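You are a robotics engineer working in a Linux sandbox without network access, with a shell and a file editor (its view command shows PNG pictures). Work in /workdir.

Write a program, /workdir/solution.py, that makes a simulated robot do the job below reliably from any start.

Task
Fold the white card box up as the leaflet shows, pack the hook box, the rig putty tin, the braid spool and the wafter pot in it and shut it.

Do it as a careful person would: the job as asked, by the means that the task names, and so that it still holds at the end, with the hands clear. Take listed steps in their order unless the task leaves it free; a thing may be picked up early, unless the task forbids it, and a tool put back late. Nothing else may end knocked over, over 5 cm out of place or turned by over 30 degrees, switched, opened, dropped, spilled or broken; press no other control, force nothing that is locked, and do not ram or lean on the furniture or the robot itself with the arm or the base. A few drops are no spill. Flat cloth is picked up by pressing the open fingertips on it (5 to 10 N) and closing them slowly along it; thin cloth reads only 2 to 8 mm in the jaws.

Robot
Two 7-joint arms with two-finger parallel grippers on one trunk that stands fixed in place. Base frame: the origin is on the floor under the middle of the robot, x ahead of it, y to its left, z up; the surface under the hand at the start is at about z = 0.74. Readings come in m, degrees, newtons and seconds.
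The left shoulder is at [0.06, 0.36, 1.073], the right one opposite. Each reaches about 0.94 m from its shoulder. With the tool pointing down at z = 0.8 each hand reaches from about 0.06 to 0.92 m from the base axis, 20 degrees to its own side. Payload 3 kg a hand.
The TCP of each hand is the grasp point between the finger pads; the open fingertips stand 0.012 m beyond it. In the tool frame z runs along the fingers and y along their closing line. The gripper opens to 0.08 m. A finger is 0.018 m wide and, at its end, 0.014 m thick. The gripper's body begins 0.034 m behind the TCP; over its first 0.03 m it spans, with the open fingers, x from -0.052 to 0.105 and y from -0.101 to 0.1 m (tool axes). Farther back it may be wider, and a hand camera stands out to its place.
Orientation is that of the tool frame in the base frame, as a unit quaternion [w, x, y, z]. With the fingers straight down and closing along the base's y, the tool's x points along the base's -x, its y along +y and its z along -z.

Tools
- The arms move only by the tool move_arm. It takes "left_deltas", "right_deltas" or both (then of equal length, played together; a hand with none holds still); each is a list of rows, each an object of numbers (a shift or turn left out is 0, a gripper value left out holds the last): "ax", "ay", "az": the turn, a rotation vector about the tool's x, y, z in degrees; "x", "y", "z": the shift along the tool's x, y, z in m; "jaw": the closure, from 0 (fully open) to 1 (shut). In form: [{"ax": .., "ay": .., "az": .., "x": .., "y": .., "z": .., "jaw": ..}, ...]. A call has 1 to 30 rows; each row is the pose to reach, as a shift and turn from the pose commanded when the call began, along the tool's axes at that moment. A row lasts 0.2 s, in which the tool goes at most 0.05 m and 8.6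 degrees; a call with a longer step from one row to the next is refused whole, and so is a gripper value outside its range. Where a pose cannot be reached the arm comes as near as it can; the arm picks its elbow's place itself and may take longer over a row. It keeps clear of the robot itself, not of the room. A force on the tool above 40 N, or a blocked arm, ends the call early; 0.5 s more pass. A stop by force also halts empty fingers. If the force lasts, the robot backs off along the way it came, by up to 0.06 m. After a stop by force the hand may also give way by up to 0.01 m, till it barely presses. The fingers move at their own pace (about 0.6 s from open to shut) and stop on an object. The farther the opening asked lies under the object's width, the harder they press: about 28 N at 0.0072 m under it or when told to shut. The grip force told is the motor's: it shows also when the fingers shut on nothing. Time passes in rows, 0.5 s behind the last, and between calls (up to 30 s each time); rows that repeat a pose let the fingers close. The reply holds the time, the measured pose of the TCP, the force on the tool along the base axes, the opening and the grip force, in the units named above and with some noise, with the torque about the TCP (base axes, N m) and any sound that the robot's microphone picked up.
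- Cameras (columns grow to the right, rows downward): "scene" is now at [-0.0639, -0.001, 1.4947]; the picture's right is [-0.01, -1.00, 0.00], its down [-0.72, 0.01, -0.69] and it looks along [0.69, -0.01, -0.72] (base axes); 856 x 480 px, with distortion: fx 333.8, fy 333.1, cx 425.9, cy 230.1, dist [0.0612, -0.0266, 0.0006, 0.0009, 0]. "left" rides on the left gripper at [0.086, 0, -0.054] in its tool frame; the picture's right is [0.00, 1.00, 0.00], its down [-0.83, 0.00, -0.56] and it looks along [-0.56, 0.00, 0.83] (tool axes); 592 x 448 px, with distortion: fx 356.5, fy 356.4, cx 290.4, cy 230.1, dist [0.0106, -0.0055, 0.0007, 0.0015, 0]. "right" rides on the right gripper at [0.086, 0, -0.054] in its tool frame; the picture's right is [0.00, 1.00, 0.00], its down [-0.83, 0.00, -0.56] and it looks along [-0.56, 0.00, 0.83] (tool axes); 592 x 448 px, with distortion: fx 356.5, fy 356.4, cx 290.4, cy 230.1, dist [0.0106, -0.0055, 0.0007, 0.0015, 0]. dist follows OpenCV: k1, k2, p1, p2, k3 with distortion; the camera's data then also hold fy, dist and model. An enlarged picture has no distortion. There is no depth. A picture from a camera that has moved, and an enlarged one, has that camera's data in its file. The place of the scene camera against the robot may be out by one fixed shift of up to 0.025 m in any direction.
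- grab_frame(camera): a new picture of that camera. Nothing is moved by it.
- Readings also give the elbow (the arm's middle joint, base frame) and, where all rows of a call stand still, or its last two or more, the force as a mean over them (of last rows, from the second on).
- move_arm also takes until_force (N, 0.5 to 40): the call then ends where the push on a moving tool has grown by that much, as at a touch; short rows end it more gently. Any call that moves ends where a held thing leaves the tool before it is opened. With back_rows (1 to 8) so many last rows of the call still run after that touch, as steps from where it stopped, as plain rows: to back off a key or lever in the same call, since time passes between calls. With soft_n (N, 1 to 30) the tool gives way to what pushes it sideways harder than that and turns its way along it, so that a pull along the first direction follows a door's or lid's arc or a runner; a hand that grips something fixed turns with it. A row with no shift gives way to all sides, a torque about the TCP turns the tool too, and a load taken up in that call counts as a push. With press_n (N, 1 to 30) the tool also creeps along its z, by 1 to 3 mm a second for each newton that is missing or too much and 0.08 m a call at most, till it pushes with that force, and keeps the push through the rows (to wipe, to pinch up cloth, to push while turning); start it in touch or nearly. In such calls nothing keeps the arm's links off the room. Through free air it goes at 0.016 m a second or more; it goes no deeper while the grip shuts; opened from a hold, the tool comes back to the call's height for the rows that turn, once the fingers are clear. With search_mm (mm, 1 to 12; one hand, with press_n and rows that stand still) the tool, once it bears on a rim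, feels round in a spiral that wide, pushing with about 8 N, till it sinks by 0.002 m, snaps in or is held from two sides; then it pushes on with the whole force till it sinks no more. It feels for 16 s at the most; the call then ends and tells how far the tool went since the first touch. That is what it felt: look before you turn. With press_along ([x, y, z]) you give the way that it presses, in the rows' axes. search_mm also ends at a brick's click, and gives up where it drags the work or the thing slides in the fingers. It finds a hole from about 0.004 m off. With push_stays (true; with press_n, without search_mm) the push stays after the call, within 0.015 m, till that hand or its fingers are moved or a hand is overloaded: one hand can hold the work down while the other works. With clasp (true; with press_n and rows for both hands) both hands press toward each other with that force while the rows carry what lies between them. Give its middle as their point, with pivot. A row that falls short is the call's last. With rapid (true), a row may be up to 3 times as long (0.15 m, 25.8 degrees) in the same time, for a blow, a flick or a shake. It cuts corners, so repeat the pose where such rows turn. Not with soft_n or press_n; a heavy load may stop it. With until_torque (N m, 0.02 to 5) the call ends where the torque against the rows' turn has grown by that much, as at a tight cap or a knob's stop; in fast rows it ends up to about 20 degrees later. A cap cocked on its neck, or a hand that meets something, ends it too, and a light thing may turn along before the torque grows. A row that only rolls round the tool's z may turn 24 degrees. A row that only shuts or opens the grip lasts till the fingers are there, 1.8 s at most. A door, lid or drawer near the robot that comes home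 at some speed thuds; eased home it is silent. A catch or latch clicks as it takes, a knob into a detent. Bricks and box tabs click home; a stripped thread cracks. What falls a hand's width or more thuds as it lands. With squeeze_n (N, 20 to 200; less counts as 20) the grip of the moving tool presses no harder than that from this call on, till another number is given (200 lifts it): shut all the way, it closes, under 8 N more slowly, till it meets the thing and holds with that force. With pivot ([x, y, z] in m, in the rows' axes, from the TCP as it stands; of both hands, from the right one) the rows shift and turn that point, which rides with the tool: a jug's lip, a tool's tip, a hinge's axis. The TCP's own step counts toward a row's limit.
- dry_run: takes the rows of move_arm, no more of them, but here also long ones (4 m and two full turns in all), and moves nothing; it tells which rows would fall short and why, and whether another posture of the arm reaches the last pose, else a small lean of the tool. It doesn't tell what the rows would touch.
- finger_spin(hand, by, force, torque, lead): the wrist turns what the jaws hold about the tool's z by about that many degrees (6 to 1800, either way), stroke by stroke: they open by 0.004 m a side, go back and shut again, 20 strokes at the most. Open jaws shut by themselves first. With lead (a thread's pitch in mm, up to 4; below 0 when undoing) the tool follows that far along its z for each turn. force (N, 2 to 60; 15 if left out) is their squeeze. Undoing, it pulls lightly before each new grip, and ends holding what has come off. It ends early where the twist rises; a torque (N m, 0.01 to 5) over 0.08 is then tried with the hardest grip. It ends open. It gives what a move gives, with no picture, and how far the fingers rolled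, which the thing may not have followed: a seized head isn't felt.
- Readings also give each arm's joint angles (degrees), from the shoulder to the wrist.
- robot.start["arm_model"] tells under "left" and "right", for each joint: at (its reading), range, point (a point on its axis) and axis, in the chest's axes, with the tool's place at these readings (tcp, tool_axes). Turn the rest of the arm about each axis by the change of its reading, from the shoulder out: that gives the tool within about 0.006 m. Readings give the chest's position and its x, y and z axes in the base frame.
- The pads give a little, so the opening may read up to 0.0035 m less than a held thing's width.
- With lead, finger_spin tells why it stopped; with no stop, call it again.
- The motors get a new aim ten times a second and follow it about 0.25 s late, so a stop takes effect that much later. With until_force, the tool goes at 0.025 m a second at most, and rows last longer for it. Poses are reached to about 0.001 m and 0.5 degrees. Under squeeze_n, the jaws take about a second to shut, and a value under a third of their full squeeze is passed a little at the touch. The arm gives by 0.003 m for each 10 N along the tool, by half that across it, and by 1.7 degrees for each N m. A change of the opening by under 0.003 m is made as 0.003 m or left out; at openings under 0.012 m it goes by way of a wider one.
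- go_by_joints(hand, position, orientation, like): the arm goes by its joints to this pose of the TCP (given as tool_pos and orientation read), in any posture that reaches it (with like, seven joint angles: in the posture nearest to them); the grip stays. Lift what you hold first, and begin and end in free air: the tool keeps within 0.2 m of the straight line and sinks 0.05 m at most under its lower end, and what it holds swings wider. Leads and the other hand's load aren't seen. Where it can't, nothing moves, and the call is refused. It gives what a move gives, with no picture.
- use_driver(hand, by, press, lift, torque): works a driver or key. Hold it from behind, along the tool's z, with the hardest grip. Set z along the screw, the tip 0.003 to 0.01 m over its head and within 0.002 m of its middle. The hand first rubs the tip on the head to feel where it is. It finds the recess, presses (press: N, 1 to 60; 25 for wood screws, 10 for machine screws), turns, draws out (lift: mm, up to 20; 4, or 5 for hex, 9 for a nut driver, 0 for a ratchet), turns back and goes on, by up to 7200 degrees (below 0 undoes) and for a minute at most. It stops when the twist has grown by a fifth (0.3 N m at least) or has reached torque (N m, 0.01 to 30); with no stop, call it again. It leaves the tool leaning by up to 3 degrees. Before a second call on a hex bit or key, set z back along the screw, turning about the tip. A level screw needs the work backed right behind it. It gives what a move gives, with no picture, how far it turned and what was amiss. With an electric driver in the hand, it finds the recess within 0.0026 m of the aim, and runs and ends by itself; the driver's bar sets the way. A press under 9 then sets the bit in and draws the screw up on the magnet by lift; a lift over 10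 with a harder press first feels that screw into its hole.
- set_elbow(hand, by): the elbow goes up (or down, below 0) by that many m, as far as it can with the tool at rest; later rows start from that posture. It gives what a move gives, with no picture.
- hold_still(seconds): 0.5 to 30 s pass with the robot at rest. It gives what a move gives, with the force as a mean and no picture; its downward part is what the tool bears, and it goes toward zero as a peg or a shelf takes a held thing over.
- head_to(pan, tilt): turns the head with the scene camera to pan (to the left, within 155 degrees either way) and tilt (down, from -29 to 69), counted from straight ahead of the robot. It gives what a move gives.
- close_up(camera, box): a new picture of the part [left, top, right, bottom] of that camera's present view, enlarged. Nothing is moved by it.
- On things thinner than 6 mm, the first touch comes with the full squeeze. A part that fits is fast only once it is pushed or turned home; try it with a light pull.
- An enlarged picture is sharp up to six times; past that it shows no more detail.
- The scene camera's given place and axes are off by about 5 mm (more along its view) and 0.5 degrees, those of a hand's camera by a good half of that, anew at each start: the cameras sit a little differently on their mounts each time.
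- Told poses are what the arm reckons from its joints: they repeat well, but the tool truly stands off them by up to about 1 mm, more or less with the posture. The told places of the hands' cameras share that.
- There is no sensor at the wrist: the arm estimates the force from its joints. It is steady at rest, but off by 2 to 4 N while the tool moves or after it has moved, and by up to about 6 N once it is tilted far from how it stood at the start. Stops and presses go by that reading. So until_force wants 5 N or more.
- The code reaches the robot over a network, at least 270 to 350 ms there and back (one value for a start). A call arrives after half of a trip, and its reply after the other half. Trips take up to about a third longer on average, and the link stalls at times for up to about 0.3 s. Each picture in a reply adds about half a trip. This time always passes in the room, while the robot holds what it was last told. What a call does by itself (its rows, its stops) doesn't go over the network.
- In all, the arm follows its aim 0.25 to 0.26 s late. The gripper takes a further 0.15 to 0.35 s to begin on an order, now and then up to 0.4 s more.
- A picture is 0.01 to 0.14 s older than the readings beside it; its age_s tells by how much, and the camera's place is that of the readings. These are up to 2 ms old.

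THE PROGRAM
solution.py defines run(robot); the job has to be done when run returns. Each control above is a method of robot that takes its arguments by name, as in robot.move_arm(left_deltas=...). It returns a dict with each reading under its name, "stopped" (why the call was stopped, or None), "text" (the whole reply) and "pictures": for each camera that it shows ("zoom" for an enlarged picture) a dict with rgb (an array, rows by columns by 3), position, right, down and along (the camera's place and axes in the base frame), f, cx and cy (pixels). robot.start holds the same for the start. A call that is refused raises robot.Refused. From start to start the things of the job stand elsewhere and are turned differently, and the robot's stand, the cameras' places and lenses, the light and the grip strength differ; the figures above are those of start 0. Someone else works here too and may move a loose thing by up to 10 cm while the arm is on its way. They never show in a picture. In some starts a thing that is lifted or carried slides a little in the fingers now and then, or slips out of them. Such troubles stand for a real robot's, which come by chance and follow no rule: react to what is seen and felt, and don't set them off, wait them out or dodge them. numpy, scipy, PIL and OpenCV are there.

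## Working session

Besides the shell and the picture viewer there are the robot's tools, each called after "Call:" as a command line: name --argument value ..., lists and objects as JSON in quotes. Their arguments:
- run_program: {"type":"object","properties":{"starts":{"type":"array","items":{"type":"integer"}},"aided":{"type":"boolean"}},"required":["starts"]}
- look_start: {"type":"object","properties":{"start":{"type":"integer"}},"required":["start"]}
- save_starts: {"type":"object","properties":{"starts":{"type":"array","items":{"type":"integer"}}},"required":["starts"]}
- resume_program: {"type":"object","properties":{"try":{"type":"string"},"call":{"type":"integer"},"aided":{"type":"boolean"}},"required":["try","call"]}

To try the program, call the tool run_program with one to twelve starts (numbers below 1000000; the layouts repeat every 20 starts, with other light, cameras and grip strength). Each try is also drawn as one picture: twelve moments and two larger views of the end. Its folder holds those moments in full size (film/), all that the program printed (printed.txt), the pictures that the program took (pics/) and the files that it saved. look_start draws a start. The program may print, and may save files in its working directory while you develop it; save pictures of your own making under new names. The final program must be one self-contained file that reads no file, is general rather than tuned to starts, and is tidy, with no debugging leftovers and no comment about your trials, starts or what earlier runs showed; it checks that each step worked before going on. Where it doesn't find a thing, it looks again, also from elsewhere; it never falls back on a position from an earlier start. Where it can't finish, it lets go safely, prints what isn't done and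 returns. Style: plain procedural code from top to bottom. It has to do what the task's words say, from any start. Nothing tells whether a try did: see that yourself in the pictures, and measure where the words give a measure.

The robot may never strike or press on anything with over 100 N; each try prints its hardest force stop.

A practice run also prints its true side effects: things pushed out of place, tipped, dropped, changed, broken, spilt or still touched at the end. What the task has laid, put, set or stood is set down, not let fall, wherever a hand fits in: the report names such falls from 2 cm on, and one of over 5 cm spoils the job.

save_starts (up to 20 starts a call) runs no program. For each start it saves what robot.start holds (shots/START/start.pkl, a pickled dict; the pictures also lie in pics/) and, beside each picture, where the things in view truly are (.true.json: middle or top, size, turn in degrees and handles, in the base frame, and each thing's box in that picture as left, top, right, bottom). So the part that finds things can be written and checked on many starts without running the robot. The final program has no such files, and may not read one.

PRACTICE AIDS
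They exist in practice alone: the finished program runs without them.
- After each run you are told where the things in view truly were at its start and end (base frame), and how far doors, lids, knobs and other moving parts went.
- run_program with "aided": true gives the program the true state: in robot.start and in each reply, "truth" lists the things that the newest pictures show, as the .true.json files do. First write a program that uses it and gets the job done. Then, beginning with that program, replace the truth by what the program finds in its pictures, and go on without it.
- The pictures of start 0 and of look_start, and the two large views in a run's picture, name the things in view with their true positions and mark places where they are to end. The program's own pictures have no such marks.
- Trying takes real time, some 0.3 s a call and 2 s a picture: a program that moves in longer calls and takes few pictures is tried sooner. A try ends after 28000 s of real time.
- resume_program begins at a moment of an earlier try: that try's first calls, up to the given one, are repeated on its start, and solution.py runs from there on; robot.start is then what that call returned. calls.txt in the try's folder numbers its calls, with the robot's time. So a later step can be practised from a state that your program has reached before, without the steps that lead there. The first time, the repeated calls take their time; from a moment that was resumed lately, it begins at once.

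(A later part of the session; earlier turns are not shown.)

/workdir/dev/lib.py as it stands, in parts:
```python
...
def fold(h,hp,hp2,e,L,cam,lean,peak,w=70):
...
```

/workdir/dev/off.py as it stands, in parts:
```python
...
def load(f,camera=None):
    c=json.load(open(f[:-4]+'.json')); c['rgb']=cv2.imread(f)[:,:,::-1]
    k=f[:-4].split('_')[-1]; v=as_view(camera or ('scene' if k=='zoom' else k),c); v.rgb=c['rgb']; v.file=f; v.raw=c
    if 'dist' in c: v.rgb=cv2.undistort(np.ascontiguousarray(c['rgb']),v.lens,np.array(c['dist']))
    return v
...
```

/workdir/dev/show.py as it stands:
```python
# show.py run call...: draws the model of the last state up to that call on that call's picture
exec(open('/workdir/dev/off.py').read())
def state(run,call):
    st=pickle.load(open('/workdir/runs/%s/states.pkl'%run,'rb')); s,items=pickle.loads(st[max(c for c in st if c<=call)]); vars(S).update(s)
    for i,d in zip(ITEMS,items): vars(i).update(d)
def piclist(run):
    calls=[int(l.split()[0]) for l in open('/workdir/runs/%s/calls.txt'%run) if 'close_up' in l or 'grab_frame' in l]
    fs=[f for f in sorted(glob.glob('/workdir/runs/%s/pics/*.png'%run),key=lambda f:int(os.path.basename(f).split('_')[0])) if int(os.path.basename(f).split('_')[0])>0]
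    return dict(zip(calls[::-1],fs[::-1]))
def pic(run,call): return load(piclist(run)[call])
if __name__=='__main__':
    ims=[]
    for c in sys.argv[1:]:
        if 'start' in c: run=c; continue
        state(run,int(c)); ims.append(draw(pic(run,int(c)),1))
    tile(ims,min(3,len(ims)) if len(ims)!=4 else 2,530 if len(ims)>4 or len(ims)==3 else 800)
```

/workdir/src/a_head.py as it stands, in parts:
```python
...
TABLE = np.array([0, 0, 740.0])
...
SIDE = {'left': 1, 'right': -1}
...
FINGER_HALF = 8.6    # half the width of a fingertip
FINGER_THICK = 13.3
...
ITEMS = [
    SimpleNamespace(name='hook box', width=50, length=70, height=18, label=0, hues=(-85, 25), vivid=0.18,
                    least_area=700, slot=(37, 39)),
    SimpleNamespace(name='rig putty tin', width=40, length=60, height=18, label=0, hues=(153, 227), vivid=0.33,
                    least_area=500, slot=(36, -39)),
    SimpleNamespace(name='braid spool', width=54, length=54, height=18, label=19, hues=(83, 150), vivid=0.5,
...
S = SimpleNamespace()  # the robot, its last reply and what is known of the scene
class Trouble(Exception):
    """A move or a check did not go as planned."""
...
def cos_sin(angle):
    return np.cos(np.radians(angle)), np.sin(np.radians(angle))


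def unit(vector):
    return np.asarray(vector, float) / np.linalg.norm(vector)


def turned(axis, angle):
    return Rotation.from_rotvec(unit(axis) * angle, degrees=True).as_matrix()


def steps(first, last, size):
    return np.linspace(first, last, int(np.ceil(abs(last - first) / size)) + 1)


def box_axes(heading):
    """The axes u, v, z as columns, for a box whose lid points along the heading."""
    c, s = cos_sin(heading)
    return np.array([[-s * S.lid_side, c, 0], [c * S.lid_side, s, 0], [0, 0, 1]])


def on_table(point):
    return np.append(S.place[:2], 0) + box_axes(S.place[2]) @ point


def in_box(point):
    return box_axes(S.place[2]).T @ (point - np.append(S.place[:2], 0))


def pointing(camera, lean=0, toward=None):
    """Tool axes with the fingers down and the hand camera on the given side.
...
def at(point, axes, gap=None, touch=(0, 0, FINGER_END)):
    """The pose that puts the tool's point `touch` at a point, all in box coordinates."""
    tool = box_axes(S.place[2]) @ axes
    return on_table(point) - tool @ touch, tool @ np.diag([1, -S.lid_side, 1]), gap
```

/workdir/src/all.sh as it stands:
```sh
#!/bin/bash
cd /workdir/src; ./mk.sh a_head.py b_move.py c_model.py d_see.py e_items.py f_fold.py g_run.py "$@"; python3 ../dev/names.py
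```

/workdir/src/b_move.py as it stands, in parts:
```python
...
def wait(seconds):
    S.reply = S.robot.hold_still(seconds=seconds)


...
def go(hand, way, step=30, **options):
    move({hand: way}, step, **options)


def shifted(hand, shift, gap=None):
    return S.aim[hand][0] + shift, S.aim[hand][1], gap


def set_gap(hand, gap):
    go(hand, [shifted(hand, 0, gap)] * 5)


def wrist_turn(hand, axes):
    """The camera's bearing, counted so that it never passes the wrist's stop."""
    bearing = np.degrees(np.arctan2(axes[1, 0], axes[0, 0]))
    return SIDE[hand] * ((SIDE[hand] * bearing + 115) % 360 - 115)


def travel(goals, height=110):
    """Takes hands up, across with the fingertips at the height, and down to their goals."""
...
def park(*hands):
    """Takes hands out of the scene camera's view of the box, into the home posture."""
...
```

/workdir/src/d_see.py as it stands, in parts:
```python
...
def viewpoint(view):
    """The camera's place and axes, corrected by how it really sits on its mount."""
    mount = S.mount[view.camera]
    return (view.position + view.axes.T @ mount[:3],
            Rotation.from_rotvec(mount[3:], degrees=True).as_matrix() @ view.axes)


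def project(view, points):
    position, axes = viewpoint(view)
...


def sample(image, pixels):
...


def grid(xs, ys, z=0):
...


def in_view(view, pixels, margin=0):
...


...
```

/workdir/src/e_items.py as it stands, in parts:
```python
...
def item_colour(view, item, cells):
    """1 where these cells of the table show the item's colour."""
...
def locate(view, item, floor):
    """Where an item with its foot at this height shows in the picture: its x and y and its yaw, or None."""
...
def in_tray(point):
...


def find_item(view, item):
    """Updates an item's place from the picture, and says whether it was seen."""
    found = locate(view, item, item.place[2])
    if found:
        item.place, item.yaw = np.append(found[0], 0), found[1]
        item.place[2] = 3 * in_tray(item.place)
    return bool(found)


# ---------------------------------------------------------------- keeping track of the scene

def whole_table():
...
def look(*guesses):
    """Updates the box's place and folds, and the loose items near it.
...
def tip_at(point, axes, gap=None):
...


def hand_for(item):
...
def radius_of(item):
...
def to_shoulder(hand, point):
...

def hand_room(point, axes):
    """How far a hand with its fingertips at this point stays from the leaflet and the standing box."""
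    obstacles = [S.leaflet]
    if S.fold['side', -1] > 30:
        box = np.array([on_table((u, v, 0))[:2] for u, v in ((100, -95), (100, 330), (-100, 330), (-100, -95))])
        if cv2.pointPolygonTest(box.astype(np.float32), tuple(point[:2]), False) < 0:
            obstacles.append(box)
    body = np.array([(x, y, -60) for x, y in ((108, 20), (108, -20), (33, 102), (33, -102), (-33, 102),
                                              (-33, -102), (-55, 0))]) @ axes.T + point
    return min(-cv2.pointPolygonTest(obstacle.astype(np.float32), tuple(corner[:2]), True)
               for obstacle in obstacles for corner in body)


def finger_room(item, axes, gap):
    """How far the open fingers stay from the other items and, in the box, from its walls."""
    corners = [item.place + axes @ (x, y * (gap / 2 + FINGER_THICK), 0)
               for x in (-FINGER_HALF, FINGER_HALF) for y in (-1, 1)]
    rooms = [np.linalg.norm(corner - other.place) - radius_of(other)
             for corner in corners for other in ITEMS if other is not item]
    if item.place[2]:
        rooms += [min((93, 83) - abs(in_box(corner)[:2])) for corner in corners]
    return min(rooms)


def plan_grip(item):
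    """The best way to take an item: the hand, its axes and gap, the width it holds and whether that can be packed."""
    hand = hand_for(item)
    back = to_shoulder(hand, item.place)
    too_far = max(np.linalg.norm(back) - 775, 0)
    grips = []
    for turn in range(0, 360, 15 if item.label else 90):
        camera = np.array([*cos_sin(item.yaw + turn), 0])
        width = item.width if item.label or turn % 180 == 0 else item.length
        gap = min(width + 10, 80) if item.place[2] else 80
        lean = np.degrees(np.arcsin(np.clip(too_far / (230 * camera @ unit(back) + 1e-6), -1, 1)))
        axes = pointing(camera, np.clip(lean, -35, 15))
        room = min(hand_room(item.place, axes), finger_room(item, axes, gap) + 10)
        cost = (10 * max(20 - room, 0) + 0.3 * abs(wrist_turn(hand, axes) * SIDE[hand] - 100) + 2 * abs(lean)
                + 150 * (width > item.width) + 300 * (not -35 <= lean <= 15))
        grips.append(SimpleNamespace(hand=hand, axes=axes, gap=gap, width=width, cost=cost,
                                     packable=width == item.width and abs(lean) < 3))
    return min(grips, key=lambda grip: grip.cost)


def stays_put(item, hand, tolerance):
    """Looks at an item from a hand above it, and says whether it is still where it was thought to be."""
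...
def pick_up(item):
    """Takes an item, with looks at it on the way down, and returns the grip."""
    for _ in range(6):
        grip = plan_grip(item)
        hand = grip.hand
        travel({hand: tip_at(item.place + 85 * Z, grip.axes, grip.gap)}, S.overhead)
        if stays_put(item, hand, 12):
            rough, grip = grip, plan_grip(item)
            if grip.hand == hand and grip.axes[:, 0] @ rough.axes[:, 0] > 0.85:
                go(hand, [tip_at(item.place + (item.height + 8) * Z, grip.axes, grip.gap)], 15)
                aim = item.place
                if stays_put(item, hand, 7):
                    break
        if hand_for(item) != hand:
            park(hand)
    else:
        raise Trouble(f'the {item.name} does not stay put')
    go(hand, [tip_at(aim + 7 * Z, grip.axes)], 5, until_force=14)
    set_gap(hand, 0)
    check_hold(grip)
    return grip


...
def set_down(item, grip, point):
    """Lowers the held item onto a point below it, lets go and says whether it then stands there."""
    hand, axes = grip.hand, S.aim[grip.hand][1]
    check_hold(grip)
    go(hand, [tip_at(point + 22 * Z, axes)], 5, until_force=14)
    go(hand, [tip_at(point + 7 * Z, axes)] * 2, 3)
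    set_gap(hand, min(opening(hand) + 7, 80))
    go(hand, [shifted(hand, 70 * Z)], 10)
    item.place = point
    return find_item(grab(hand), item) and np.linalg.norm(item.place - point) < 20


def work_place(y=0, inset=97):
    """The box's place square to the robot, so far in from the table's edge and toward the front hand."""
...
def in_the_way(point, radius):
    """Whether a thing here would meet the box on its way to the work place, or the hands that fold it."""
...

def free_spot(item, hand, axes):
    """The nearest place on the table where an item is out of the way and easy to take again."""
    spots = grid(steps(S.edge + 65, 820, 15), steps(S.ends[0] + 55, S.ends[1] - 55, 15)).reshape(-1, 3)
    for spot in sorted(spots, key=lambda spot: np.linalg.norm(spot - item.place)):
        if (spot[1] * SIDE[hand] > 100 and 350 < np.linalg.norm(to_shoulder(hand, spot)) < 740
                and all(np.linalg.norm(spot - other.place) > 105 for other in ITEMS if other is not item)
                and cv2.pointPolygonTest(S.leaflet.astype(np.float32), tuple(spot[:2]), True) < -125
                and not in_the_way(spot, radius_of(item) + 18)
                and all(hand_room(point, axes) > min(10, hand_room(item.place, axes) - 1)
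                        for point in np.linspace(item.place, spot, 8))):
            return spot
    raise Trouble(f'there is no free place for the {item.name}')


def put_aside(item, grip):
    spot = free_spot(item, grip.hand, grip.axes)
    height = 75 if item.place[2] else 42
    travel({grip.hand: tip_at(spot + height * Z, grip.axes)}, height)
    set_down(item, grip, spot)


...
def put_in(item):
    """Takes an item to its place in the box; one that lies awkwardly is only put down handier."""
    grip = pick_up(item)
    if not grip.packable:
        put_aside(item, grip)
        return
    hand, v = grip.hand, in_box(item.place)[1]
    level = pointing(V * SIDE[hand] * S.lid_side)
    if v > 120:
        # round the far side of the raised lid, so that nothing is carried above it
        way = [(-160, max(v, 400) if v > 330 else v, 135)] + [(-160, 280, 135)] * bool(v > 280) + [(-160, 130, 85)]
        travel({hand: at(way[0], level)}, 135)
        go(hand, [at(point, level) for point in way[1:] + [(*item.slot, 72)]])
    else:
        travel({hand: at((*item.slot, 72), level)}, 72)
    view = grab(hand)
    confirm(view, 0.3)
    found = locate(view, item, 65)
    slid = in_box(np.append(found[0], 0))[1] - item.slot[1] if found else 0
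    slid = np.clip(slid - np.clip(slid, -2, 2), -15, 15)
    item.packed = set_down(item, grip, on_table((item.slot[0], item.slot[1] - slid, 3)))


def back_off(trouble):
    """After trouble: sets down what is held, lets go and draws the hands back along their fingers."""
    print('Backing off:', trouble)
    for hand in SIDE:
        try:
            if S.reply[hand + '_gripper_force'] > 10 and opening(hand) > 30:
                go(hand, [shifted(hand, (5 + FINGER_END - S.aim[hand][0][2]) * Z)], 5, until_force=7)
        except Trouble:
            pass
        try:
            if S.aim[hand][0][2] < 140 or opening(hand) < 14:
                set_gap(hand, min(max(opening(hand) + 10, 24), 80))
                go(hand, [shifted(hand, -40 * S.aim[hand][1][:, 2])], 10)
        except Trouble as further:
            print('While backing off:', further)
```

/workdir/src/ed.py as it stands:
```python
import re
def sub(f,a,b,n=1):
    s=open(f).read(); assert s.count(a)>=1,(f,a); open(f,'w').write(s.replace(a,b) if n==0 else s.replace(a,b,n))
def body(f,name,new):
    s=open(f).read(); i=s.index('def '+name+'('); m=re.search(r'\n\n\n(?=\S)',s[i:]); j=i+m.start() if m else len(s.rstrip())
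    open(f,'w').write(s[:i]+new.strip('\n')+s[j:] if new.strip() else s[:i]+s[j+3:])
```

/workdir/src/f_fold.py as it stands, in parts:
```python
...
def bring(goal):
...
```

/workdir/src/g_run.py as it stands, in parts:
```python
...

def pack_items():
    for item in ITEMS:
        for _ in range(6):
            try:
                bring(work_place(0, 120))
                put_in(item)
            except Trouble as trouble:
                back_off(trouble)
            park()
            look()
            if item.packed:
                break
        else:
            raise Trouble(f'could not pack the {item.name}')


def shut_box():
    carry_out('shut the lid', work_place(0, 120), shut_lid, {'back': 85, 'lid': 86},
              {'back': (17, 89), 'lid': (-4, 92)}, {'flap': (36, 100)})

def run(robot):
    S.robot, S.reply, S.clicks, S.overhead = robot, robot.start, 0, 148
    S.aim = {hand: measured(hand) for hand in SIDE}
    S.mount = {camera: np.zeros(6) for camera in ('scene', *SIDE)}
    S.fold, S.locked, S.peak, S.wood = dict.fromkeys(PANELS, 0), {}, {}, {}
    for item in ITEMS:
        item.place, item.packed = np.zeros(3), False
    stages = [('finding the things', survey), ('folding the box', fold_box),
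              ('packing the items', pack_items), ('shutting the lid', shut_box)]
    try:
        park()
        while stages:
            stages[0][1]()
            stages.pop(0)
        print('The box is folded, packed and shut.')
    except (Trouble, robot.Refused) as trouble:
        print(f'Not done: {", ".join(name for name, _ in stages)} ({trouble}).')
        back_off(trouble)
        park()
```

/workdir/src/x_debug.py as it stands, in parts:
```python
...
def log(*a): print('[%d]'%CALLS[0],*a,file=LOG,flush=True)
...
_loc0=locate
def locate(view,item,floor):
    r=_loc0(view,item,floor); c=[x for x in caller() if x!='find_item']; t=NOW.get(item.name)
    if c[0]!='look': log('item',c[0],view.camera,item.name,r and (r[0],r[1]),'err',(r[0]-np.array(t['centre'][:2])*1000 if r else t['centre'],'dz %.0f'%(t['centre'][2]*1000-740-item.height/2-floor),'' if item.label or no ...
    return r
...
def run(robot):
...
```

View /tmp/m.png

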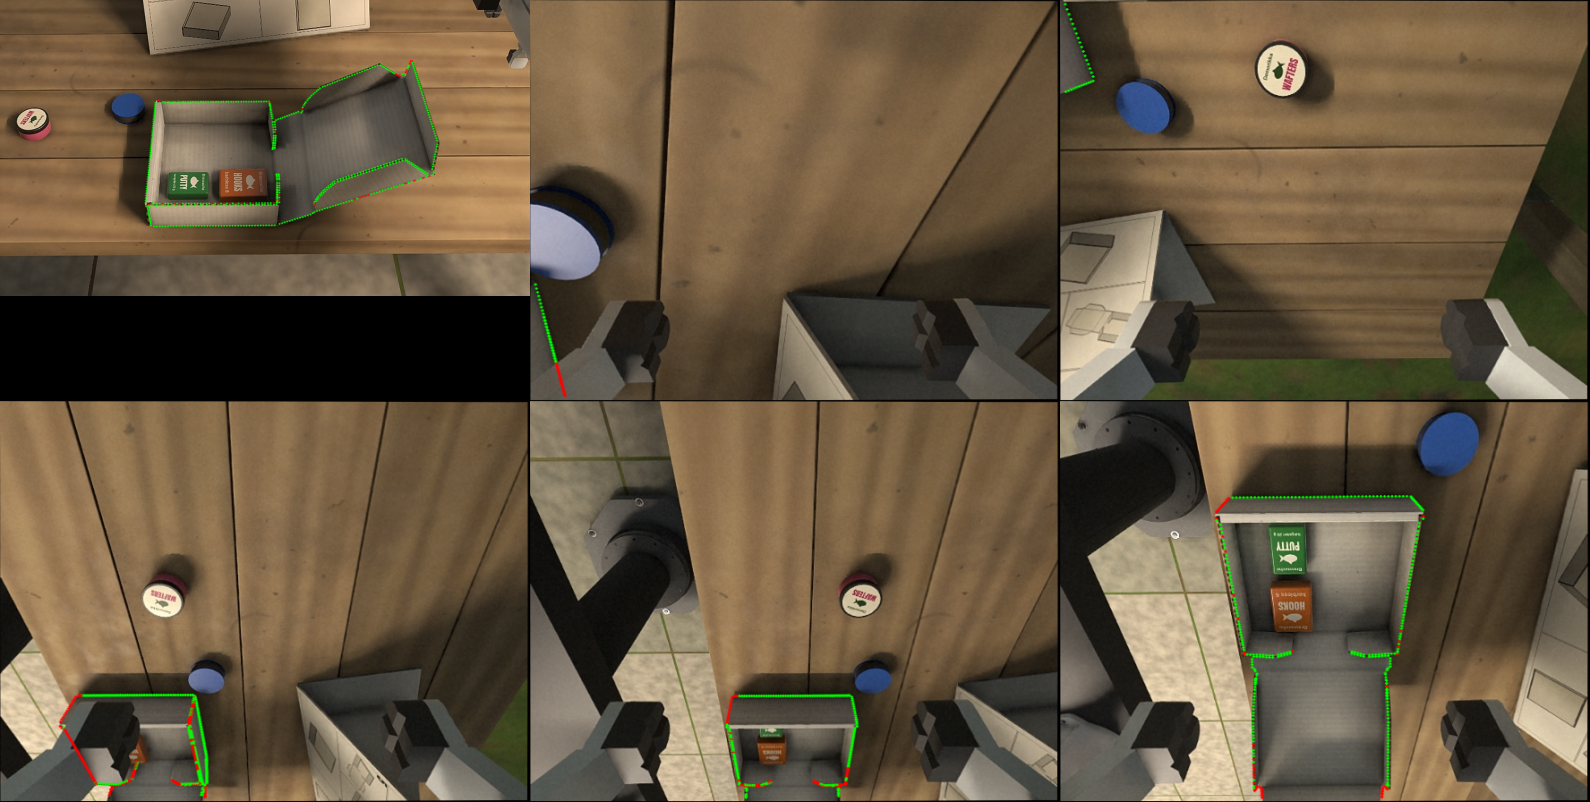

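```bash
cd /workdir/src; python3 - <<'E'
from ed import *
body('e_items.py','brick_outline','''def silhouette(item, yaw, foot):
    """What an item's colour covers in a top view, if its foot shows so far aside."""
    if item.label:
        corners, foot = np.array([cos_sin(a) for a in range(0, 360, 15)]) * (item.width / 2 - 1), 0.5 * foot
    else:
        corners = np.array([(a * (item.length - 3), b * (item.width - 3)) for a in (-0.5, 0.5) for b in (-0.5, 0.5)])
    corners = corners @ turned(Z, yaw)[:2, :2].T
    points = np.r_[corners + 0.03 * foot, corners + 0.9 * foot][:, ::-1] + 70
    return cv2.fillConvexPoly(np.zeros((141, 141), np.uint8), cv2.convexHull((points * 16).astype(np.int32)), 1, 8, 4)


def match_shape(image, middle, shapes, blur):
    """The place and yaw of the shape whose rim suits a top view best, or None if none suits it."""
    near = grid(steps(-50, 50, 1), steps(-50, 50, 1)).reshape(-1, 3)[:, :2]
    best, found = 0.5, None
    for yaw, shape in shapes.items():
        pattern = shape.astype(np.float32)
        pattern = cv2.GaussianBlur(pattern, (0, 0), 1) - cv2.GaussianBlur(pattern, (0, 0), blur)
        score = cv2.matchTemplate(image, pattern * 2 / abs(pattern).sum(), cv2.TM_CCORR)
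        if score.max() > best:
            best, found = score.max(), (middle + near[score.argmax()], yaw)
    return found
''')
body('e_items.py','locate','''def locate(view, item, floor):
    """Where an item with its foot at this height shows in the picture: its x and y and its yaw, or None."""
    top = floor + item.height
    cells = grid(steps(S.edge - 20, 1000, 2), steps(*S.ends, 2), top)
    amount = cv2.boxFilter(item_colour(view, item, cells) * in_view(view, project(view, cells)), -1, (31, 31),
                           normalize=False, borderType=cv2.BORDER_CONSTANT) * 4
    if amount.max() < item.least_area:
        return None
    middle = cells.reshape(-1, 3)[cv2.GaussianBlur(amount, (0, 0), 3).argmax(), :2]
    cells = grid(middle[0] + steps(-120, 120, 1), middle[1] + steps(-120, 120, 1), top)
    if item.label:
        # a round item is found by the rim of its white label, unless it lies upside down
        pixels = project(view, cells)
        image = sample(view.light, pixels)
        image = np.clip((image - cv2.GaussianBlur(image, (0, 0), 2.5)) / 0.15, -0.6, 0.6) * in_view(view, pixels, 8)
        label = cv2.circle(np.zeros((141, 141), np.uint8), (70, 70), item.label, 1, -1)
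        found = match_shape(image, middle, {0: label}, 2)
        if found:
            return found
    image = cv2.morphologyEx(item_colour(view, item, cells), cv2.MORPH_CLOSE, np.ones((5, 5)))
    eye = viewpoint(view)[0]
    foot = (eye[:2] - middle) * item.height / (eye[2] - floor)
    yaws = [0] if item.label else range(0, 180, 2)
    return match_shape(image, middle, {yaw: silhouette(item, yaw, foot) for yaw in yaws}, 4)
''')
E
./all.sh x_debug.py; cat ../dev/off.py; cat > ../dev/fb.py <<'E'
import sys; sys.argv=sys.argv[:1]+['x']+sys.argv[1:]
src=open('/workdir/dev/show.py').read().split("if __name__")[0]; exec(src)
_m=match_shape; USED=[]
def match_shape(image,middle,shapes,blur):
    r=_m(image,middle,shapes,blur); USED.append(blur); return r
def one(run):
    out=[]; st=pickle.load(open('/workdir/runs/%s/states.pkl'%run,'rb'))
    for call,f in sorted(piclist(run).items()):
        if call<20 or (run.endswith('113') and call>370): continue
        s,items=pickle.loads(st[max(c for c in st if c<=call)]); vars(S).update(s)
        for i,d in zip(ITEMS,items): vars(i).update(d)
        v=load(f)
        for it in ITEMS[2:]:
            USED.clear(); r=locate(v,it,it.place[2])
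            if r and 4 in USED: out.append('%s %d %s %s %s believed %s packed %s'%(run,call,v.camera,it.name,r[0].round(0),it.place.round(0),it.packed))
    return out
from multiprocessing import Pool
with Pool(6) as p:
    for o in p.map(one,sys.argv[2:]): print('\n'.join(o))
E
cd ..; time python3 dev/fb.py $(cd runs; ls -d 075_start* 080_start* 084_start*) 2>&1 | grep -v '^$' | tail -60
```

```text
undefined main run
unused ['__doc__']
import json,glob,pickle,time,sys,os
SRC='/workdir/src/'
for f in ('a_head','b_move','c_model','d_see','e_items','f_fold','g_run'):
    if os.path.exists(SRC+f+'.py'): exec(compile(open(SRC+f+'.py').read(),SRC+f+'.py','exec'))
np.set_printoptions(precision=2,suppress=True,linewidth=170)
def load(f,camera=None):
    c=json.load(open(f[:-4]+'.json')); c['rgb']=cv2.imread(f)[:,:,::-1]
    k=f[:-4].split('_')[-1]; v=as_view(camera or ('scene' if k=='zoom' else k),c); v.rgb=c['rgb']; v.file=f; v.raw=c
    if 'dist' in c: v.rgb=cv2.undistort(np.ascontiguousarray(c['rgb']),v.lens,np.array(c['dist']))
    return v
def reset():
    S.fold={n:0. for n in PANELS}; S.mount={c:np.zeros(6) for c in('scene','left','right')}; S.lid_side=-1; S.place=np.array([600.,0,-90])
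def draw(v,k=1):
    im=cv2.resize(np.ascontiguousarray(v.rgb[:,:,::-1]),None,fx=k,fy=k,interpolation=cv2.INTER_CUBIC)
    _,p,n=expected_edges(v,PANELS); s=support(v,PANELS)
    for (x,y),g in zip(p,s): cv2.circle(im,(int(((x+.5)*k-.5)*16),int(((y+.5)*k-.5)*16)),14,(0,255,0) if g>.5 else (0,0,255),-1,cv2.LINE_AA,4)
    return im
def tile(ims,cols,w=None,out='/tmp/m.png'):
    w=w or ims[0].shape[1]; ims=[cv2.resize(i,(w,int(i.shape[0]*w/i.shape[1])),interpolation=cv2.INTER_AREA) for i in ims]
    h=max(i.shape[0] for i in ims); W=np.zeros((h*((len(ims)+cols-1)//cols),w*cols,3),np.uint8)
    for n,i in enumerate(ims): W[n//cols*h:n//cols*h+i.shape[0],n%cols*w:n%cols*w+w]=i if i.ndim==3 else i[...,None]
    cv2.imwrite(out,W)
075_start107 29 left braid spool [694. 202.] believed [695. 209.   0.] packed False
075_start107 151 right braid spool [581. 396.] believed [582. 383.   0.] packed False
075_start110 83 scene braid spool [478. 322.] believed [476. 320.   0.] packed False
075_start110 99 scene braid spool [478. 322.] believed [476. 320.   0.] packed False
075_start110 123 scene braid spool [478. 322.] believed [476. 320.   0.] packed False
075_start110 147 scene braid spool [478. 322.] believed [476. 320.   0.] packed False
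075_start110 166 scene braid spool [478. 322.] believed [476. 320.   0.] packed False
075_start110 198 scene braid spool [478. 322.] believed [476. 320.   0.] packed False
075_start110 287 scene braid spool [478. 322.] believed [476. 321.   0.] packed False
075_start110 309 scene braid spool [478. 322.] believed [476. 321.   0.] packed False
080_start103 144 right braid spool [496. 365.] believed [495. 351.   0.] packed False
080_start108 176 right braid spool [523. 526.] believed [527. 507.   0.] packed False
080_start108 203 right braid spool [525. 524.] believed [527. 507.   0.] packed False
080_start108 219 right braid spool [525. 523.] believed [527. 507.   0.] packed False
080_start111 296 scene braid spool [793. 339.] believed [792. 339.   0.] packed False
080_start112 201 right braid spool [614. 474.] believed [614. 456.   0.] packed False
080_start112 245 right braid spool [618. 476.] believed [614. 456.   0.] packed False
084_start113 336 scene braid spool [619. 144.] believed [736. 205.   0.] packed False
084_start113 343 scene braid spool [618. 144.] believed [736. 205.   0.] packed False
084_start113 348 left braid spool [617. 142.] believed [736. 205.   0.] packed False
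084_start113 350 left braid spool [616. 139.] believed [736. 205.   0.] packed False
084_start113 352 left braid spool [616. 140.] believed [736. 205.   0.] packed False
084_start113 354 left braid spool [616. 143.] believed [736. 205.   0.] packed False
084_start113 360 right braid spool [616. 143.] believed [736. 205.   0.] packed False
084_start113 364 right braid spool [617. 146.] believed [736. 205.   0.] packed False
084_start113 370 scene braid spool [619. 144.] believed [736. 205.   0.] packed False
084_start114 150 scene braid spool [760. 361.] believed [758. 359.   0.] packed False
084_start119 141 right braid spool [432. 373.] believed [435. 362.   0.] packed False
real	0m35.021s
user	1m4.223s
sys	0m1.860s
```

```bash
cd /workdir/src; python3 - <<'E'
from ed import *
sub('a_head.py','''def box_axes(heading):''','''def beyond(polygon, point):
    """How far a point lies outside a polygon, seen from above."""
    return -cv2.pointPolygonTest(np.float32([corner[:2] for corner in polygon]), tuple(point[:2]), True)


def box_axes(heading):''')
body('e_items.py','silhouette','''def footprint(item, yaw, inset=0):
    if item.label:
        return np.array([cos_sin(angle) for angle in range(0, 360, 15)]) * (item.width / 2 - inset)
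    corners = np.array([(1, 1), (1, -1), (-1, -1), (-1, 1)]) * (item.length / 2 - inset, item.width / 2 - inset)
    return corners @ turned(Z, yaw)[:2, :2].T


def silhouette(item, yaw, foot):
    """What an item's colour covers in a top view, if its foot shows so far aside."""
    corners = footprint(item, yaw, 1.5)
    points = np.r_[corners + 0.03 * foot, corners + (0.45 if item.label else 0.9) * foot][:, ::-1] + 70
    return cv2.fillConvexPoly(np.zeros((141, 141), np.uint8), cv2.convexHull((points * 16).astype(np.int32)), 1, 8, 4)
''')
body('e_items.py','match_shape','''def match_shapes(image, foot, shapes, blur):
    """For each shape that suits a top view round this point: how well, the place and the yaw."""
    near = grid(steps(-50, 50, 1), steps(-50, 50, 1)).reshape(-1, 3)
    matches = []
    for yaw, shape in shapes.items():
        pattern = shape.astype(np.float32)
        pattern = cv2.GaussianBlur(pattern, (0, 0), 1) - cv2.GaussianBlur(pattern, (0, 0), blur)
        score = cv2.matchTemplate(image, pattern * 2 / abs(pattern).sum(), cv2.TM_CCORR)
        if score.max() > 0.5:
            matches.append((score.max(), foot + near[score.argmax()], yaw))
    return matches


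def match_label(view, item, foot):
    """A round item shows best by the rim of its white label."""
    pixels = project(view, grid(steps(-120, 120, 1), steps(-120, 120, 1), item.height) + foot)
    image = sample(view.light, pixels)
    image = np.clip((image - cv2.GaussianBlur(image, (0, 0), 2.5)) / 0.15, -0.6, 0.6) * in_view(view, pixels, 8)
    return match_shapes(image, foot, {0: cv2.circle(np.zeros((141, 141), np.uint8), (70, 70), item.label, 1, -1)}, 2)


def match_colour(view, item, foot):
    cells = grid(steps(-120, 120, 1), steps(-120, 120, 1), item.height) + foot
    image = cv2.morphologyEx(item_colour(view, item, cells), cv2.MORPH_CLOSE, np.ones((5, 5)))
    sight = viewpoint(view)[0] - foot
    yaws = [0] if item.label else range(0, 180, 2)
    return match_shapes(image, foot, {yaw: silhouette(item, yaw, sight[:2] * item.height / sight[2]) for yaw in yaws}, 4)
''')
body('e_items.py','locate','''def locate(view, item, floors):
    """The place and yaw of an item whose foot is at one of these heights, or None."""
    cells = grid(steps(S.edge - 20, 1000, 2), steps(*S.ends, 2), floors[0] + item.height)
    amount = cv2.boxFilter(item_colour(view, item, cells) * in_view(view, project(view, cells)), -1, (31, 31),
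                           normalize=False, borderType=cv2.BORDER_CONSTANT) * 4
    if amount.max() < item.least_area:
        return None
    x, y, _ = cells.reshape(-1, 3)[cv2.GaussianBlur(amount, (0, 0), 3).argmax()]
    for method in [match_label] * bool(item.label) + [match_colour]:
        matches = [match for floor in floors for match in method(view, item, np.array([x, y, floor]))]
        if matches:
            return max(matches, key=lambda match: match[0] - 0.002 * match[1][2])[1:]
    return None
''')
body('e_items.py','find_item','''def find_item(view, item):
    """Updates an item's place from the picture, and says whether it was seen."""
    found = locate(view, item, [item.place[2]])
    if S.locked and in_tray(found[0] if found else item.place):
        # one that has fallen into the box may lie on the others
        found = locate(view, item, [3] if view.camera == 'scene' else [3, 9, 15, 21, 29]) or found
    if found:
        item.place, item.yaw = found
        item.place[2] = max(item.place[2], 3) * in_tray(item.place)
    return bool(found)
''')
body('e_items.py','hand_room','''def box_area(first, last):
    return [on_table((u, v, 0)) for u, v in ((100, first), (100, last), (-100, last), (-100, first))]


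def hand_room(point, axes, high):
    """How far a hand with its fingertips at this point stays from the leaflet and the standing box.

    A hand that is high clears the walls, though not the lid."""
    obstacles = [S.leaflet] + [box_area(150 if high else -95, 330)] * (S.fold['side', -1] > 30)
    body = np.array([(x, y, -60) for x, y in ((108, 20), (108, -20), (33, 102), (33, -102), (-33, 102),
                                              (-33, -102), (-55, 0))]) @ axes.T + point
    return min(beyond(obstacle, corner) for obstacle in obstacles for corner in body)
''')
body('e_items.py','finger_room','''def finger_room(item, axes, gap):
    """How far the open fingers stay from the other items and from the box."""
    corners = [item.place + axes @ (x, y * (gap / 2 + out), 0)
               for x in (-FINGER_HALF, FINGER_HALF) for y in (-1, 1) for out in (0, FINGER_THICK)]
    obstacles = [other.place[:2] + footprint(other, other.yaw) for other in ITEMS
                 if other is not item and other.place[2] + other.height > item.place[2] + 5]
    if item.place[2]:
        walls = min(min((93, 83) - abs(in_box(corner)[:2])) for corner in corners)
    else:
        walls = min(beyond(box_area(-95, 330), corner) for corner in corners)
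    return min([walls] + [beyond(obstacle, corner) for obstacle in obstacles for corner in corners])
''')
body('e_items.py','plan_grip','''def plan_grip(item):
    """The best way to take an item: the hand, its axes, gap and height, and the width that it holds."""
    hand = hand_for(item)
    back = to_shoulder(hand, item.place)
    too_far = max(np.linalg.norm(back) - 775, 0)
    grips = []
    for turn, narrow, high in product(range(0, 360, 15 if item.label else 90), (False, True), (False, True)):
        camera = np.array([*cos_sin(item.yaw + turn), 0])
        width = item.width if item.label or turn % 180 == 0 else item.length
        gap = width + 10 if narrow else 80
        lean = np.degrees(np.arcsin(np.clip(too_far / (230 * camera @ unit(back) + 1e-6), -1, 1)))
        axes = pointing(camera, np.clip(lean, -35, 15))
        fingers = finger_room(item, axes, gap)
        room = min(hand_room(item.place, axes, high), fingers + 10) - 100 * (item.place[2] and not high)
        cost = (10 * max(20 - room, 0) + 0.3 * abs(wrist_turn(hand, axes) * SIDE[hand] - 100) + 2 * abs(lean)
                + 40 * narrow + 80 * high + 150 * (width > item.width) + 300 * (not -35 <= lean <= 15))
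        grips.append(SimpleNamespace(
            hand=hand, axes=axes, gap=gap, width=width, high=high, height=max(7, 11 * high - item.place[2]),
            fits=fingers > -2, cost=cost, packable=width == item.width and abs(lean) < 3))
    return min(grips, key=lambda grip: grip.cost)
''')
sub('e_items.py',"""                go(hand, [tip_at(item.place + (item.height + 8) * Z, grip.axes, grip.gap)], 15)
""","""                if item.place[2] and not grip.fits:
                    raise Trouble(f'there is no room for the fingers beside the {item.name}')
                go(hand, [tip_at(item.place + (item.height + 8) * Z, grip.axes, grip.gap)], 15, until_force=14)
""")
sub('e_items.py',"go(hand, [tip_at(aim + 7 * Z, grip.axes)], 5, until_force=14)","go(hand, [tip_at(aim + grip.height * Z, grip.axes)], 5, until_force=14)")
sub('e_items.py',"go(hand, [tip_at(point + 7 * Z, axes)] * 2, 3)","go(hand, [tip_at(point + grip.height * Z, axes)] * 2, 3)")
body('e_items.py','free_spot','''def free_spot(item, grip):
    """The nearest place on the table where a held item is out of the way and easy to take again."""
    spots = grid(steps(S.edge + 65, 820, 15), steps(S.ends[0] + 55, S.ends[1] - 55, 15)).reshape(-1, 3)
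    room = min(10, hand_room(item.place, grip.axes, grip.high) - 1)
    for spot in sorted(spots, key=lambda spot: np.linalg.norm(spot - item.place)):
        if (spot[1] * SIDE[grip.hand] > 100 and 350 < np.linalg.norm(to_shoulder(grip.hand, spot)) < 740
                and all(np.linalg.norm(spot - other.place) > 105 for other in ITEMS if other is not item)
                and beyond(S.leaflet, spot) > 125 and not in_the_way(spot, radius_of(item) + 18)
                and all(hand_room(point, grip.axes, grip.high) > room for point in np.linspace(item.place, spot, 8))):
            return spot
    raise Trouble(f'there is no free place for the {item.name}')
''')
body('e_items.py','put_aside','''def put_aside(item, grip):
    spot, height = free_spot(item, grip), grip.height + (65 if grip.high else 35)
    travel({grip.hand: tip_at(spot + height * Z, grip.axes)}, height)
    set_down(item, grip, spot)
''')
sub('e_items.py',"""    level = pointing(V * SIDE[hand] * S.lid_side)
""","""    level, above = pointing(V * SIDE[hand] * S.lid_side), (*item.slot, 65 + grip.height)
""")
sub('e_items.py',"way[1:] + [(*item.slot, 72)]","way[1:] + [above]")
sub('e_items.py',"travel({hand: at((*item.slot, 72), level)}, 72)","travel({hand: at(above, level)}, above[2])")
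sub('e_items.py',"""    found = locate(view, item, 65)
    slid = in_box(np.append(found[0], 0))[1] - item.slot[1] if found else 0
""","""    found = locate(view, item, [65])
    slid = in_box(found[0])[1] - item.slot[1] if found else 0
""")
sub('e_items.py',"""def back_off(trouble):""","""def leave_in(item):
    \"\"\"Accepts an item where it lies in the box, and gives its place to the one that it displaces.\"\"\"
    displaced = min((other for other in ITEMS if not other.packed),
                    key=lambda other: np.linalg.norm(in_box(item.place)[:2] - other.slot))
    item.slot, displaced.slot, item.packed = displaced.slot, item.slot, True


def back_off(trouble):""")
body('g_run.py','pack_items','''def pack_items():
    for item in ITEMS:
        fallen_in = 0
        for _ in range(7):
            try:
                bring(work_place(0, 120))
                put_in(item)
            except Trouble as trouble:
                back_off(trouble)
            park()
            look()
            fallen_in += item.place[2] > 0
            if fallen_in > 2 and not item.packed:
                leave_in(item)
            if item.packed:
                break
        else:
            raise Trouble(f'could not pack the {item.name}')
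''')
sub('g_run.py',"item.place, item.packed = np.zeros(3), False","item.place, item.yaw, item.packed = np.zeros(3), 0, False")
sub('x_debug.py',"""def locate(view,item,floor):
    r=_loc0(view,item,floor); c=""","""def locate(view,item,floors):
    r=_loc0(view,item,floors); floor=r[0][2] if r else floors[0]; c=""")
sub('x_debug.py',"(r[0]-np.array(t['centre'][:2])*1000 if r","(r[0][:2]-np.array(t['centre'][:2])*1000 if r")
E
./all.sh x_debug.py; python3 res.py 084_start113 336 <<'E'
def main(): 
    look(); del ITEMS[:0]
    for item in ITEMS[2:]:
        for k in range(3):
            try: put_in(item)
            except Trouble as t: back_off(t)
            park(); look()
            if item.packed: break
    shut_box()
E
```

```text
undefined main run
unused ['__doc__']
state of call 336
```

Call:
resume_program --try "084_start113" --call 336 --aided true

```text
start 113: the program ran to its end; ended at 988 s after 63 calls; force stops 1, the hardest at 40 N; side effects: none; picture: runs/088_start113/film.png
truly, at the start (base frame, m): white card box middle [0.563, -0.065, 0.741], turned -156.0 degrees; hook box middle [0.464, -0.297, 0.749], turned 154.0 degrees; white card box inside top [0.563, -0.066, 0.743], turned -156.0 degrees; rig putty tin middle [0.821, -0.458, 0.749], turned -109.0 degrees; braid spool middle [0.735, 0.207, 0.749], turned 156.0 degrees; wafter pot middle [0.579, 0.294, 0.753], turned 160.0 degrees; white card box right lid wing middle [0.555, -0.325, 0.741], turned to 0.0 degrees (shut 90.0, open 0.0); white card box lid middle [0.657, -0.276, 0.741], turned to 0.0 degrees (shut 90.0, open 0.0); white card box left front ear middle [0.627, 0.093, 0.741], turned to -0.0 degrees (shut 90.0, open 0.0); white card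 box inner wall middle [0.49, 0.097, 0.741], turned to -0.0 degrees (shut 90.0, open 0.0); white card box wall top middle [0.502, 0.071, 0.741], turned to -0.0 degrees (shut 90.0, open 0.0); white card box back wall middle [0.611, -0.173, 0.741], turned to -0.0 degrees (shut 90.0, open 0.0); white card box right back ear middle [0.498, -0.222, 0.741], turned to 0.0 degrees (shut 90.0, open 0.0); white card box front wall middle [0.514, 0.043, 0.741], turned to -0.0 degrees (shut 90.0, open 0.0); white card box lid flap middle [0.701, -0.375, 0.741], turned to 0.0 degrees (shut 90.0, open 0.0); white card box left lid wing middle [0.761, -0.233, 0.741], turned to 0.0 degrees (shut 90.0, open 0.0)
truly, at the end (base frame, m): white card box middle [0.492, 0.008, 0.741], turned -180.0 degrees; hook box middle [0.456, -0.034, 0.752], turned -179.0 degrees; rig putty tin middle [0.456, 0.047, 0.752], turned -180.0 degrees; braid spool middle [0.528, 0.047, 0.752], turned -164.0 degrees; wafter pot middle [0.529, -0.029, 0.756], turned 146.0 degrees; white card box wall top middle [0.492, 0.097, 0.795], turned to 84.0 degrees (shut 90.0, open 0.0); white card box front wall middle [0.492, 0.1, 0.768], turned to 89.5 degrees (shut 90.0, open 0.0); white card box inner wall middle [0.492, 0.093, 0.769], turned to 95.2 degrees (shut 90.0, open 0.0); white card box lid flap middle [0.492, 0.089, 0.766], turned to 85.5 degrees (shut 90.0, open 0.0); white card box back wall middle [0.492, -0.084, 0.768], turned to 87.8 degrees (shut 90.0, open 0.0); white card box left back ear middle [0.559, -0.08, 0.768], turned to 89.5 degrees (shut 90.0, open 0.0); white card box right back ear middle [0.424, -0.08, 0.768], turned to 89.7 degrees (shut 90.0, open 0.0); white card box lid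 middle [0.492, 0.001, 0.791], turned to 94.4 degrees (shut 90.0, open 0.0); white card box left side middle [0.588, 0.009, 0.768], turned to 89.9 degrees (shut 90.0, open 0.0); white card box left lid wing middle [0.583, 0.004, 0.77], turned to 93.0 degrees (shut 90.0, open 0.0); white card box right side middle [0.395, 0.008, 0.768], turned to 89.6 degrees (shut 90.0, open 0.0)
truly, parts that move: white card box right lid wing turns from 90 (shut) to 0 (open) degrees: 0 at the start, 0 to 161.4 on the way, 94.8 at the end; white card box lid turns from 90 (shut) to 0 (open) degrees: 0 at the start, -0.6 to 94.4 on the way, 94.4 at the end; white card box left front ear turns from 90 (shut) to 0 (open) degrees: -0 at the start, -30.5 to 146.5 on the way, 89.6 at the end; white card box inner wall turns from 90 (shut) to 0 (open) degrees: -0 at the start, -0 to 108.9 on the way, 95.2 at the end; white card box wall top turns from 90 (shut) to 0 (open) degrees: -0 at the start, -0.1 to 85 on the way, 84 at the end; white card box back wall turns from 90 (shut) to 0 (open) degrees: -0 at the start, -0.1 to 90.5 on the way, 87.8 at the end; white card box right back ear turns from 90 (shut) to 0 (open) degrees: 0 at the start, -49.4 to 146.1 on the way, 89.7 at the end; white card box front wall turns from 90 (shut) to 0 (open) degrees: -0 at the start, -1 to 91.2 on the way, 89.5 at the end
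```

```bash
cd /workdir; grep -v "MOVED\|shut_lid" runs/088_start113/log.txt | cut -c1-170
```

```text
[338] LOOK t=848 [493.   -1.1 -89.9] err [ 1.  -1.1  0.1] sup 0.93 back=29 lid=1 flap=61 be+=86 w+=93 be-=86 w-=96
[341] item stays_put left braid spool (array([616.1, 142. ,   0. ]), 0) err (array([ 0.1, -2. ]), 'dz 0', '')
[342]   pick_up<put_in F [-124. -143.   26.] F[1. 1. 0.] o80  fron=90 top=84 inne=95 flap=62 w+=96 s-=90 fe-=90 be-=86 w-=93
[343] item stays_put left braid spool (array([615.1, 142. ,   0. ]), 0) err (array([-0.9, -2. ]), 'dz 0', '')
[344]   pick_up<put_in F [-123. -143.    7.] F[-0.  2.  1.] o80  
[345]   set_gap<pick_up F [-123. -143.    8.] F[0. 2. 0.] o52  
[347] confirm left 108 0.83 put_in
[347] item put_in left braid spool (array([529.3,  34. ,  65. ]), 0) err (array([ 0.3, -3. ]), 'dz 0', '')
[348]   set_down<put_in F [-34. -39.  25.] F[-1.  0.  1.] o52  back=30 s+=89 be+=86
[349]   set_down<put_in F [-35. -39.  10.] F[-1.  1.  2.] o52  
[350]   set_gap<set_down F [-35. -39.  11.] F[-1.  1.  2.] o60  
[351]   set_down<put_in F [-35. -40.  80.] F[-1. -0.  0.] o60  
[352] item set_down left braid spool (array([529.3,  36. ,   3. ]), 0) err (array([ 0.3, -2. ]), 'dz 0', '')
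[352] item set_down left braid spool (array([529.3,  36. ,   3. ]), 0) err (array([ 0.3, -2. ]), 'dz 0', '')
[356] LOOK t=885 [493.   -1.1 -89.9] err [ 1.  -1.1  0.1] sup 0.93 back=29 lid=1 flap=61 be+=87 w+=93 be-=86 w-=96
[359] item stays_put left wafter pot (array([579.2, 293. ,   0. ]), 0) err (array([ 0.2, -1. ]), 'dz 0', '')
[360]   pick_up<put_in F [ -87. -294.   34.] F[0. 1. 0.] o80  
[361] item stays_put left wafter pot (array([580.2, 293. ,   0. ]), 0) err (array([ 1.2, -1. ]), 'dz 0', '')
[362]   pick_up<put_in F [ -86. -294.    7.] F[1. 0. 1.] o80  
[363]   set_gap<pick_up F [ -86. -294.    7.] F[1. 0. 1.] o51  
[365] confirm left 109 0.75 put_in
[365] item put_in left wafter pot (array([530.3, -39. ,  65. ]), 0) err (array([ 0.3, -1. ]), 'dz 0', '')
[366]   set_down<put_in F [-36.  38.  25.] F[-1.  0.  1.] o51  
[367]   set_down<put_in F [-36.  38.  10.] F[1. 0. 0.] o51  
[368]   set_gap<set_down F [-36.  38.  10.] F[1. 0. 1.] o58  
[369]   set_down<put_in F [-36.  38.  80.] F[-2.  1. -0.] o58  
[370] item set_down left wafter pot (array([530.3, -39. ,   3. ]), 0) err (array([ 0.3, -1. ]), 'dz 0', '')
[370] item set_down left wafter pot (array([530.3, -39. ,   3. ]), 0) err (array([ 0.3, -1. ]), 'dz 0', '')
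[374] LOOK t=921 [493.   -1.  -89.9] err [ 1.  -1.   0.1] sup 0.93 back=29 lid=1 flap=61 be+=87 w+=93 be-=86 w-=96
[376] confirm left 333 0.85 press_front_wall
[386] slide 7.6 err [ 0.7 -0.4  0.1] lid 69 flap 61 fron=90 top=84 inne=95 back=90 lid=68 flap=62 be+=90 w+=96 be-=90 w-=93
[399] LOOK t=987 [492.8   7.8 -89.9] err [ 0.8 -0.2  0.1] sup 0.98 back=88 lid=91 flap=66(86!) be+=87 w+=93 be-=86 w-=96
[399] END cpu 6
```

```bash
cd /workdir/src; cat > /tmp/droptest.py <<'E'
def truth(item):
    t=NOW.get(item.name); return t and (in_box(np.array(t['centre'])*1000-TABLE).round(0), t.get('yaw'), t.get('size'))
def drop_test(item,spots):
    for u,v in spots:
        item.packed=False; slots=[i.slot for i in ITEMS]
        try:
            grip=pick_up(item); hand=grip.hand
            travel({hand: at((u,v,72), pointing(V*SIDE[hand]*S.lid_side))},72); set_gap(hand,80); wait(1); go(hand,[shifted(hand,40*Z)])
        except Trouble as t: log('=== test failed to pick'); back_off(t); park(); return
        park(); look(); log('=== dropped',item.name,(u,v),truth(item),'believed',in_box(item.place).round(0))
        fallen_in=1
        for k in range(5):
            try: bring(work_place(0,120)); put_in(item)
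            except Trouble as t: back_off(t)
            park(); look(); fallen_in+=item.place[2]>0
            if fallen_in>2 and not item.packed: leave_in(item); log('=== left in')
            if item.packed: break
        log('=== result',k,item.packed,[truth(i) and truth(i)[0] for i in ITEMS])
        for i,s in zip(ITEMS,slots): i.slot=s
E
(cat /tmp/droptest.py; echo "def main(): look(); drop_test(ITEMS[3],[(-35,-38),(-35,-6),(0,-38),(-30,-74),(-85,30)])") | python3 res.py 088_start113 356; sed -n 354,358p ../runs/088_start113/calls.txt
```

```text
state of call 356
354 884.0 s go_by_joints
355 885.0 s go_by_joints
356 885.3 s close_up
357 888.0 s move_arm
358 892.4 s move_arm
```

Call:
resume_program --try "088_start113" --call 356 --aided true

```text
start 113: the program ran to its end; ended at 991 s after 51 calls; force stops 0; side effects: none; picture: runs/089_start113/film.png
truly, at the start (base frame, m): white card box middle [0.563, -0.065, 0.741], turned -156.0 degrees; hook box middle [0.464, -0.297, 0.749], turned 154.0 degrees; white card box inside top [0.563, -0.066, 0.743], turned -156.0 degrees; rig putty tin middle [0.821, -0.458, 0.749], turned -109.0 degrees; braid spool middle [0.735, 0.207, 0.749], turned 156.0 degrees; wafter pot middle [0.579, 0.294, 0.753], turned 160.0 degrees; white card box right lid wing middle [0.555, -0.325, 0.741], turned to 0.0 degrees (shut 90.0, open 0.0); white card box lid middle [0.657, -0.276, 0.741], turned to 0.0 degrees (shut 90.0, open 0.0); white card box left front ear middle [0.627, 0.093, 0.741], turned to -0.0 degrees (shut 90.0, open 0.0); white card box inner wall middle [0.49, 0.097, 0.741], turned to -0.0 degrees (shut 90.0, open 0.0); white card box wall top middle [0.502, 0.071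, 0.741], turned to -0.0 degrees (shut 90.0, open 0.0); white card box back wall middle [0.611, -0.173, 0.741], turned to -0.0 degrees (shut 90.0, open 0.0); white card box right back ear middle [0.498, -0.222, 0.741], turned to 0.0 degrees (shut 90.0, open 0.0); white card box front wall middle [0.514, 0.043, 0.741], turned to -0.0 degrees (shut 90.0, open 0.0); white card box lid flap middle [0.701, -0.375, 0.741], turned to 0.0 degrees (shut 90.0, open 0.0); white card box left lid wing middle [0.761, -0.233, 0.741], turned to 0.0 degrees (shut 90.0, open 0.0)
truly, at the end (base frame, m): white card box middle [0.492, 0.0, 0.741], turned 180.0 degrees; hook box middle [0.457, -0.043, 0.752], turned -180.0 degrees; white card box inside top [0.492, -0.002, 0.743], turned 180.0 degrees; rig putty tin middle [0.457, 0.038, 0.752], turned 180.0 degrees; braid spool middle [0.529, 0.039, 0.752], turned -166.0 degrees; wafter pot middle [0.528, -0.036, 0.756], turned 124.0 degrees; white card box lid flap middle [0.492, -0.287, 0.876], turned to 61.7 degrees (shut 90.0, open 0.0); white card box lid middle [0.492, -0.213, 0.811], turned to -0.6 degrees (shut 90.0, open 0.0); white card box left lid wing middle [0.583, -0.206, 0.831], turned to 93.4 degrees (shut 90.0, open 0.0); white card box right lid wing middle [0.402, -0.206, 0.831], turned to 95.5 degrees (shut 90.0, open 0.0); white card box wall top middle [0.492, 0.088, 0.795], turned to 84.0 degrees (shut 90.0, open 0.0); white card box back wall middle [0.492, -0.115, 0.755], turned to 30.2 degrees (shut 90.0, open 0.0); white card box front wall middle [0.492, 0.092, 0.768], turned to 89.5 degrees (shut 90.0, open 0.0); white card box inner wall middle [0.492, 0.085, 0.769], turned to 95.2 degrees (shut 90.0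, open 0.0); white card box left back ear middle [0.559, -0.091, 0.768], turned to 85.7 degrees (shut 90.0, open 0.0); white card box right back ear middle [0.424, -0.091, 0.769], turned to 85.6 degrees (shut 90.0, open 0.0)
truly, parts that move: white card box right lid wing turns from 90 (shut) to 0 (open) degrees: 0 at the start, 0 to 95.5 on the way, 95.5 at the end; white card box lid turns from 90 (shut) to 0 (open) degrees: 0 at the start, -0.6 to 0 on the way, -0.6 at the end; white card box left front ear turns from 90 (shut) to 0 (open) degrees: -0 at the start, -0 to 89.6 on the way, 89.6 at the end; white card box inner wall turns from 90 (shut) to 0 (open) degrees: -0 at the start, -0 to 95.2 on the way, 95.2 at the end; white card box wall top turns from 90 (shut) to 0 (open) degrees: -0 at the start, -0 to 84 on the way, 84 at the end; white card box back wall turns from 90 (shut) to 0 (open) degrees: -0 at the start, -0 to 30.2 on the way, 30.2 at the end; white card box right back ear turns from 90 (shut) to 0 (open) degrees: 0 at the start, 0 to 85.6 on the way, 85.6 at the end; white card box front wall turns from 90 (shut) to 0 (open) degrees: -0 at the start, -0 to 89.5 on the way, 89.5 at the end
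Backing off: stopped in row 4 (right hand): the held thing left the tool; the commanded pose is now the measured one
```

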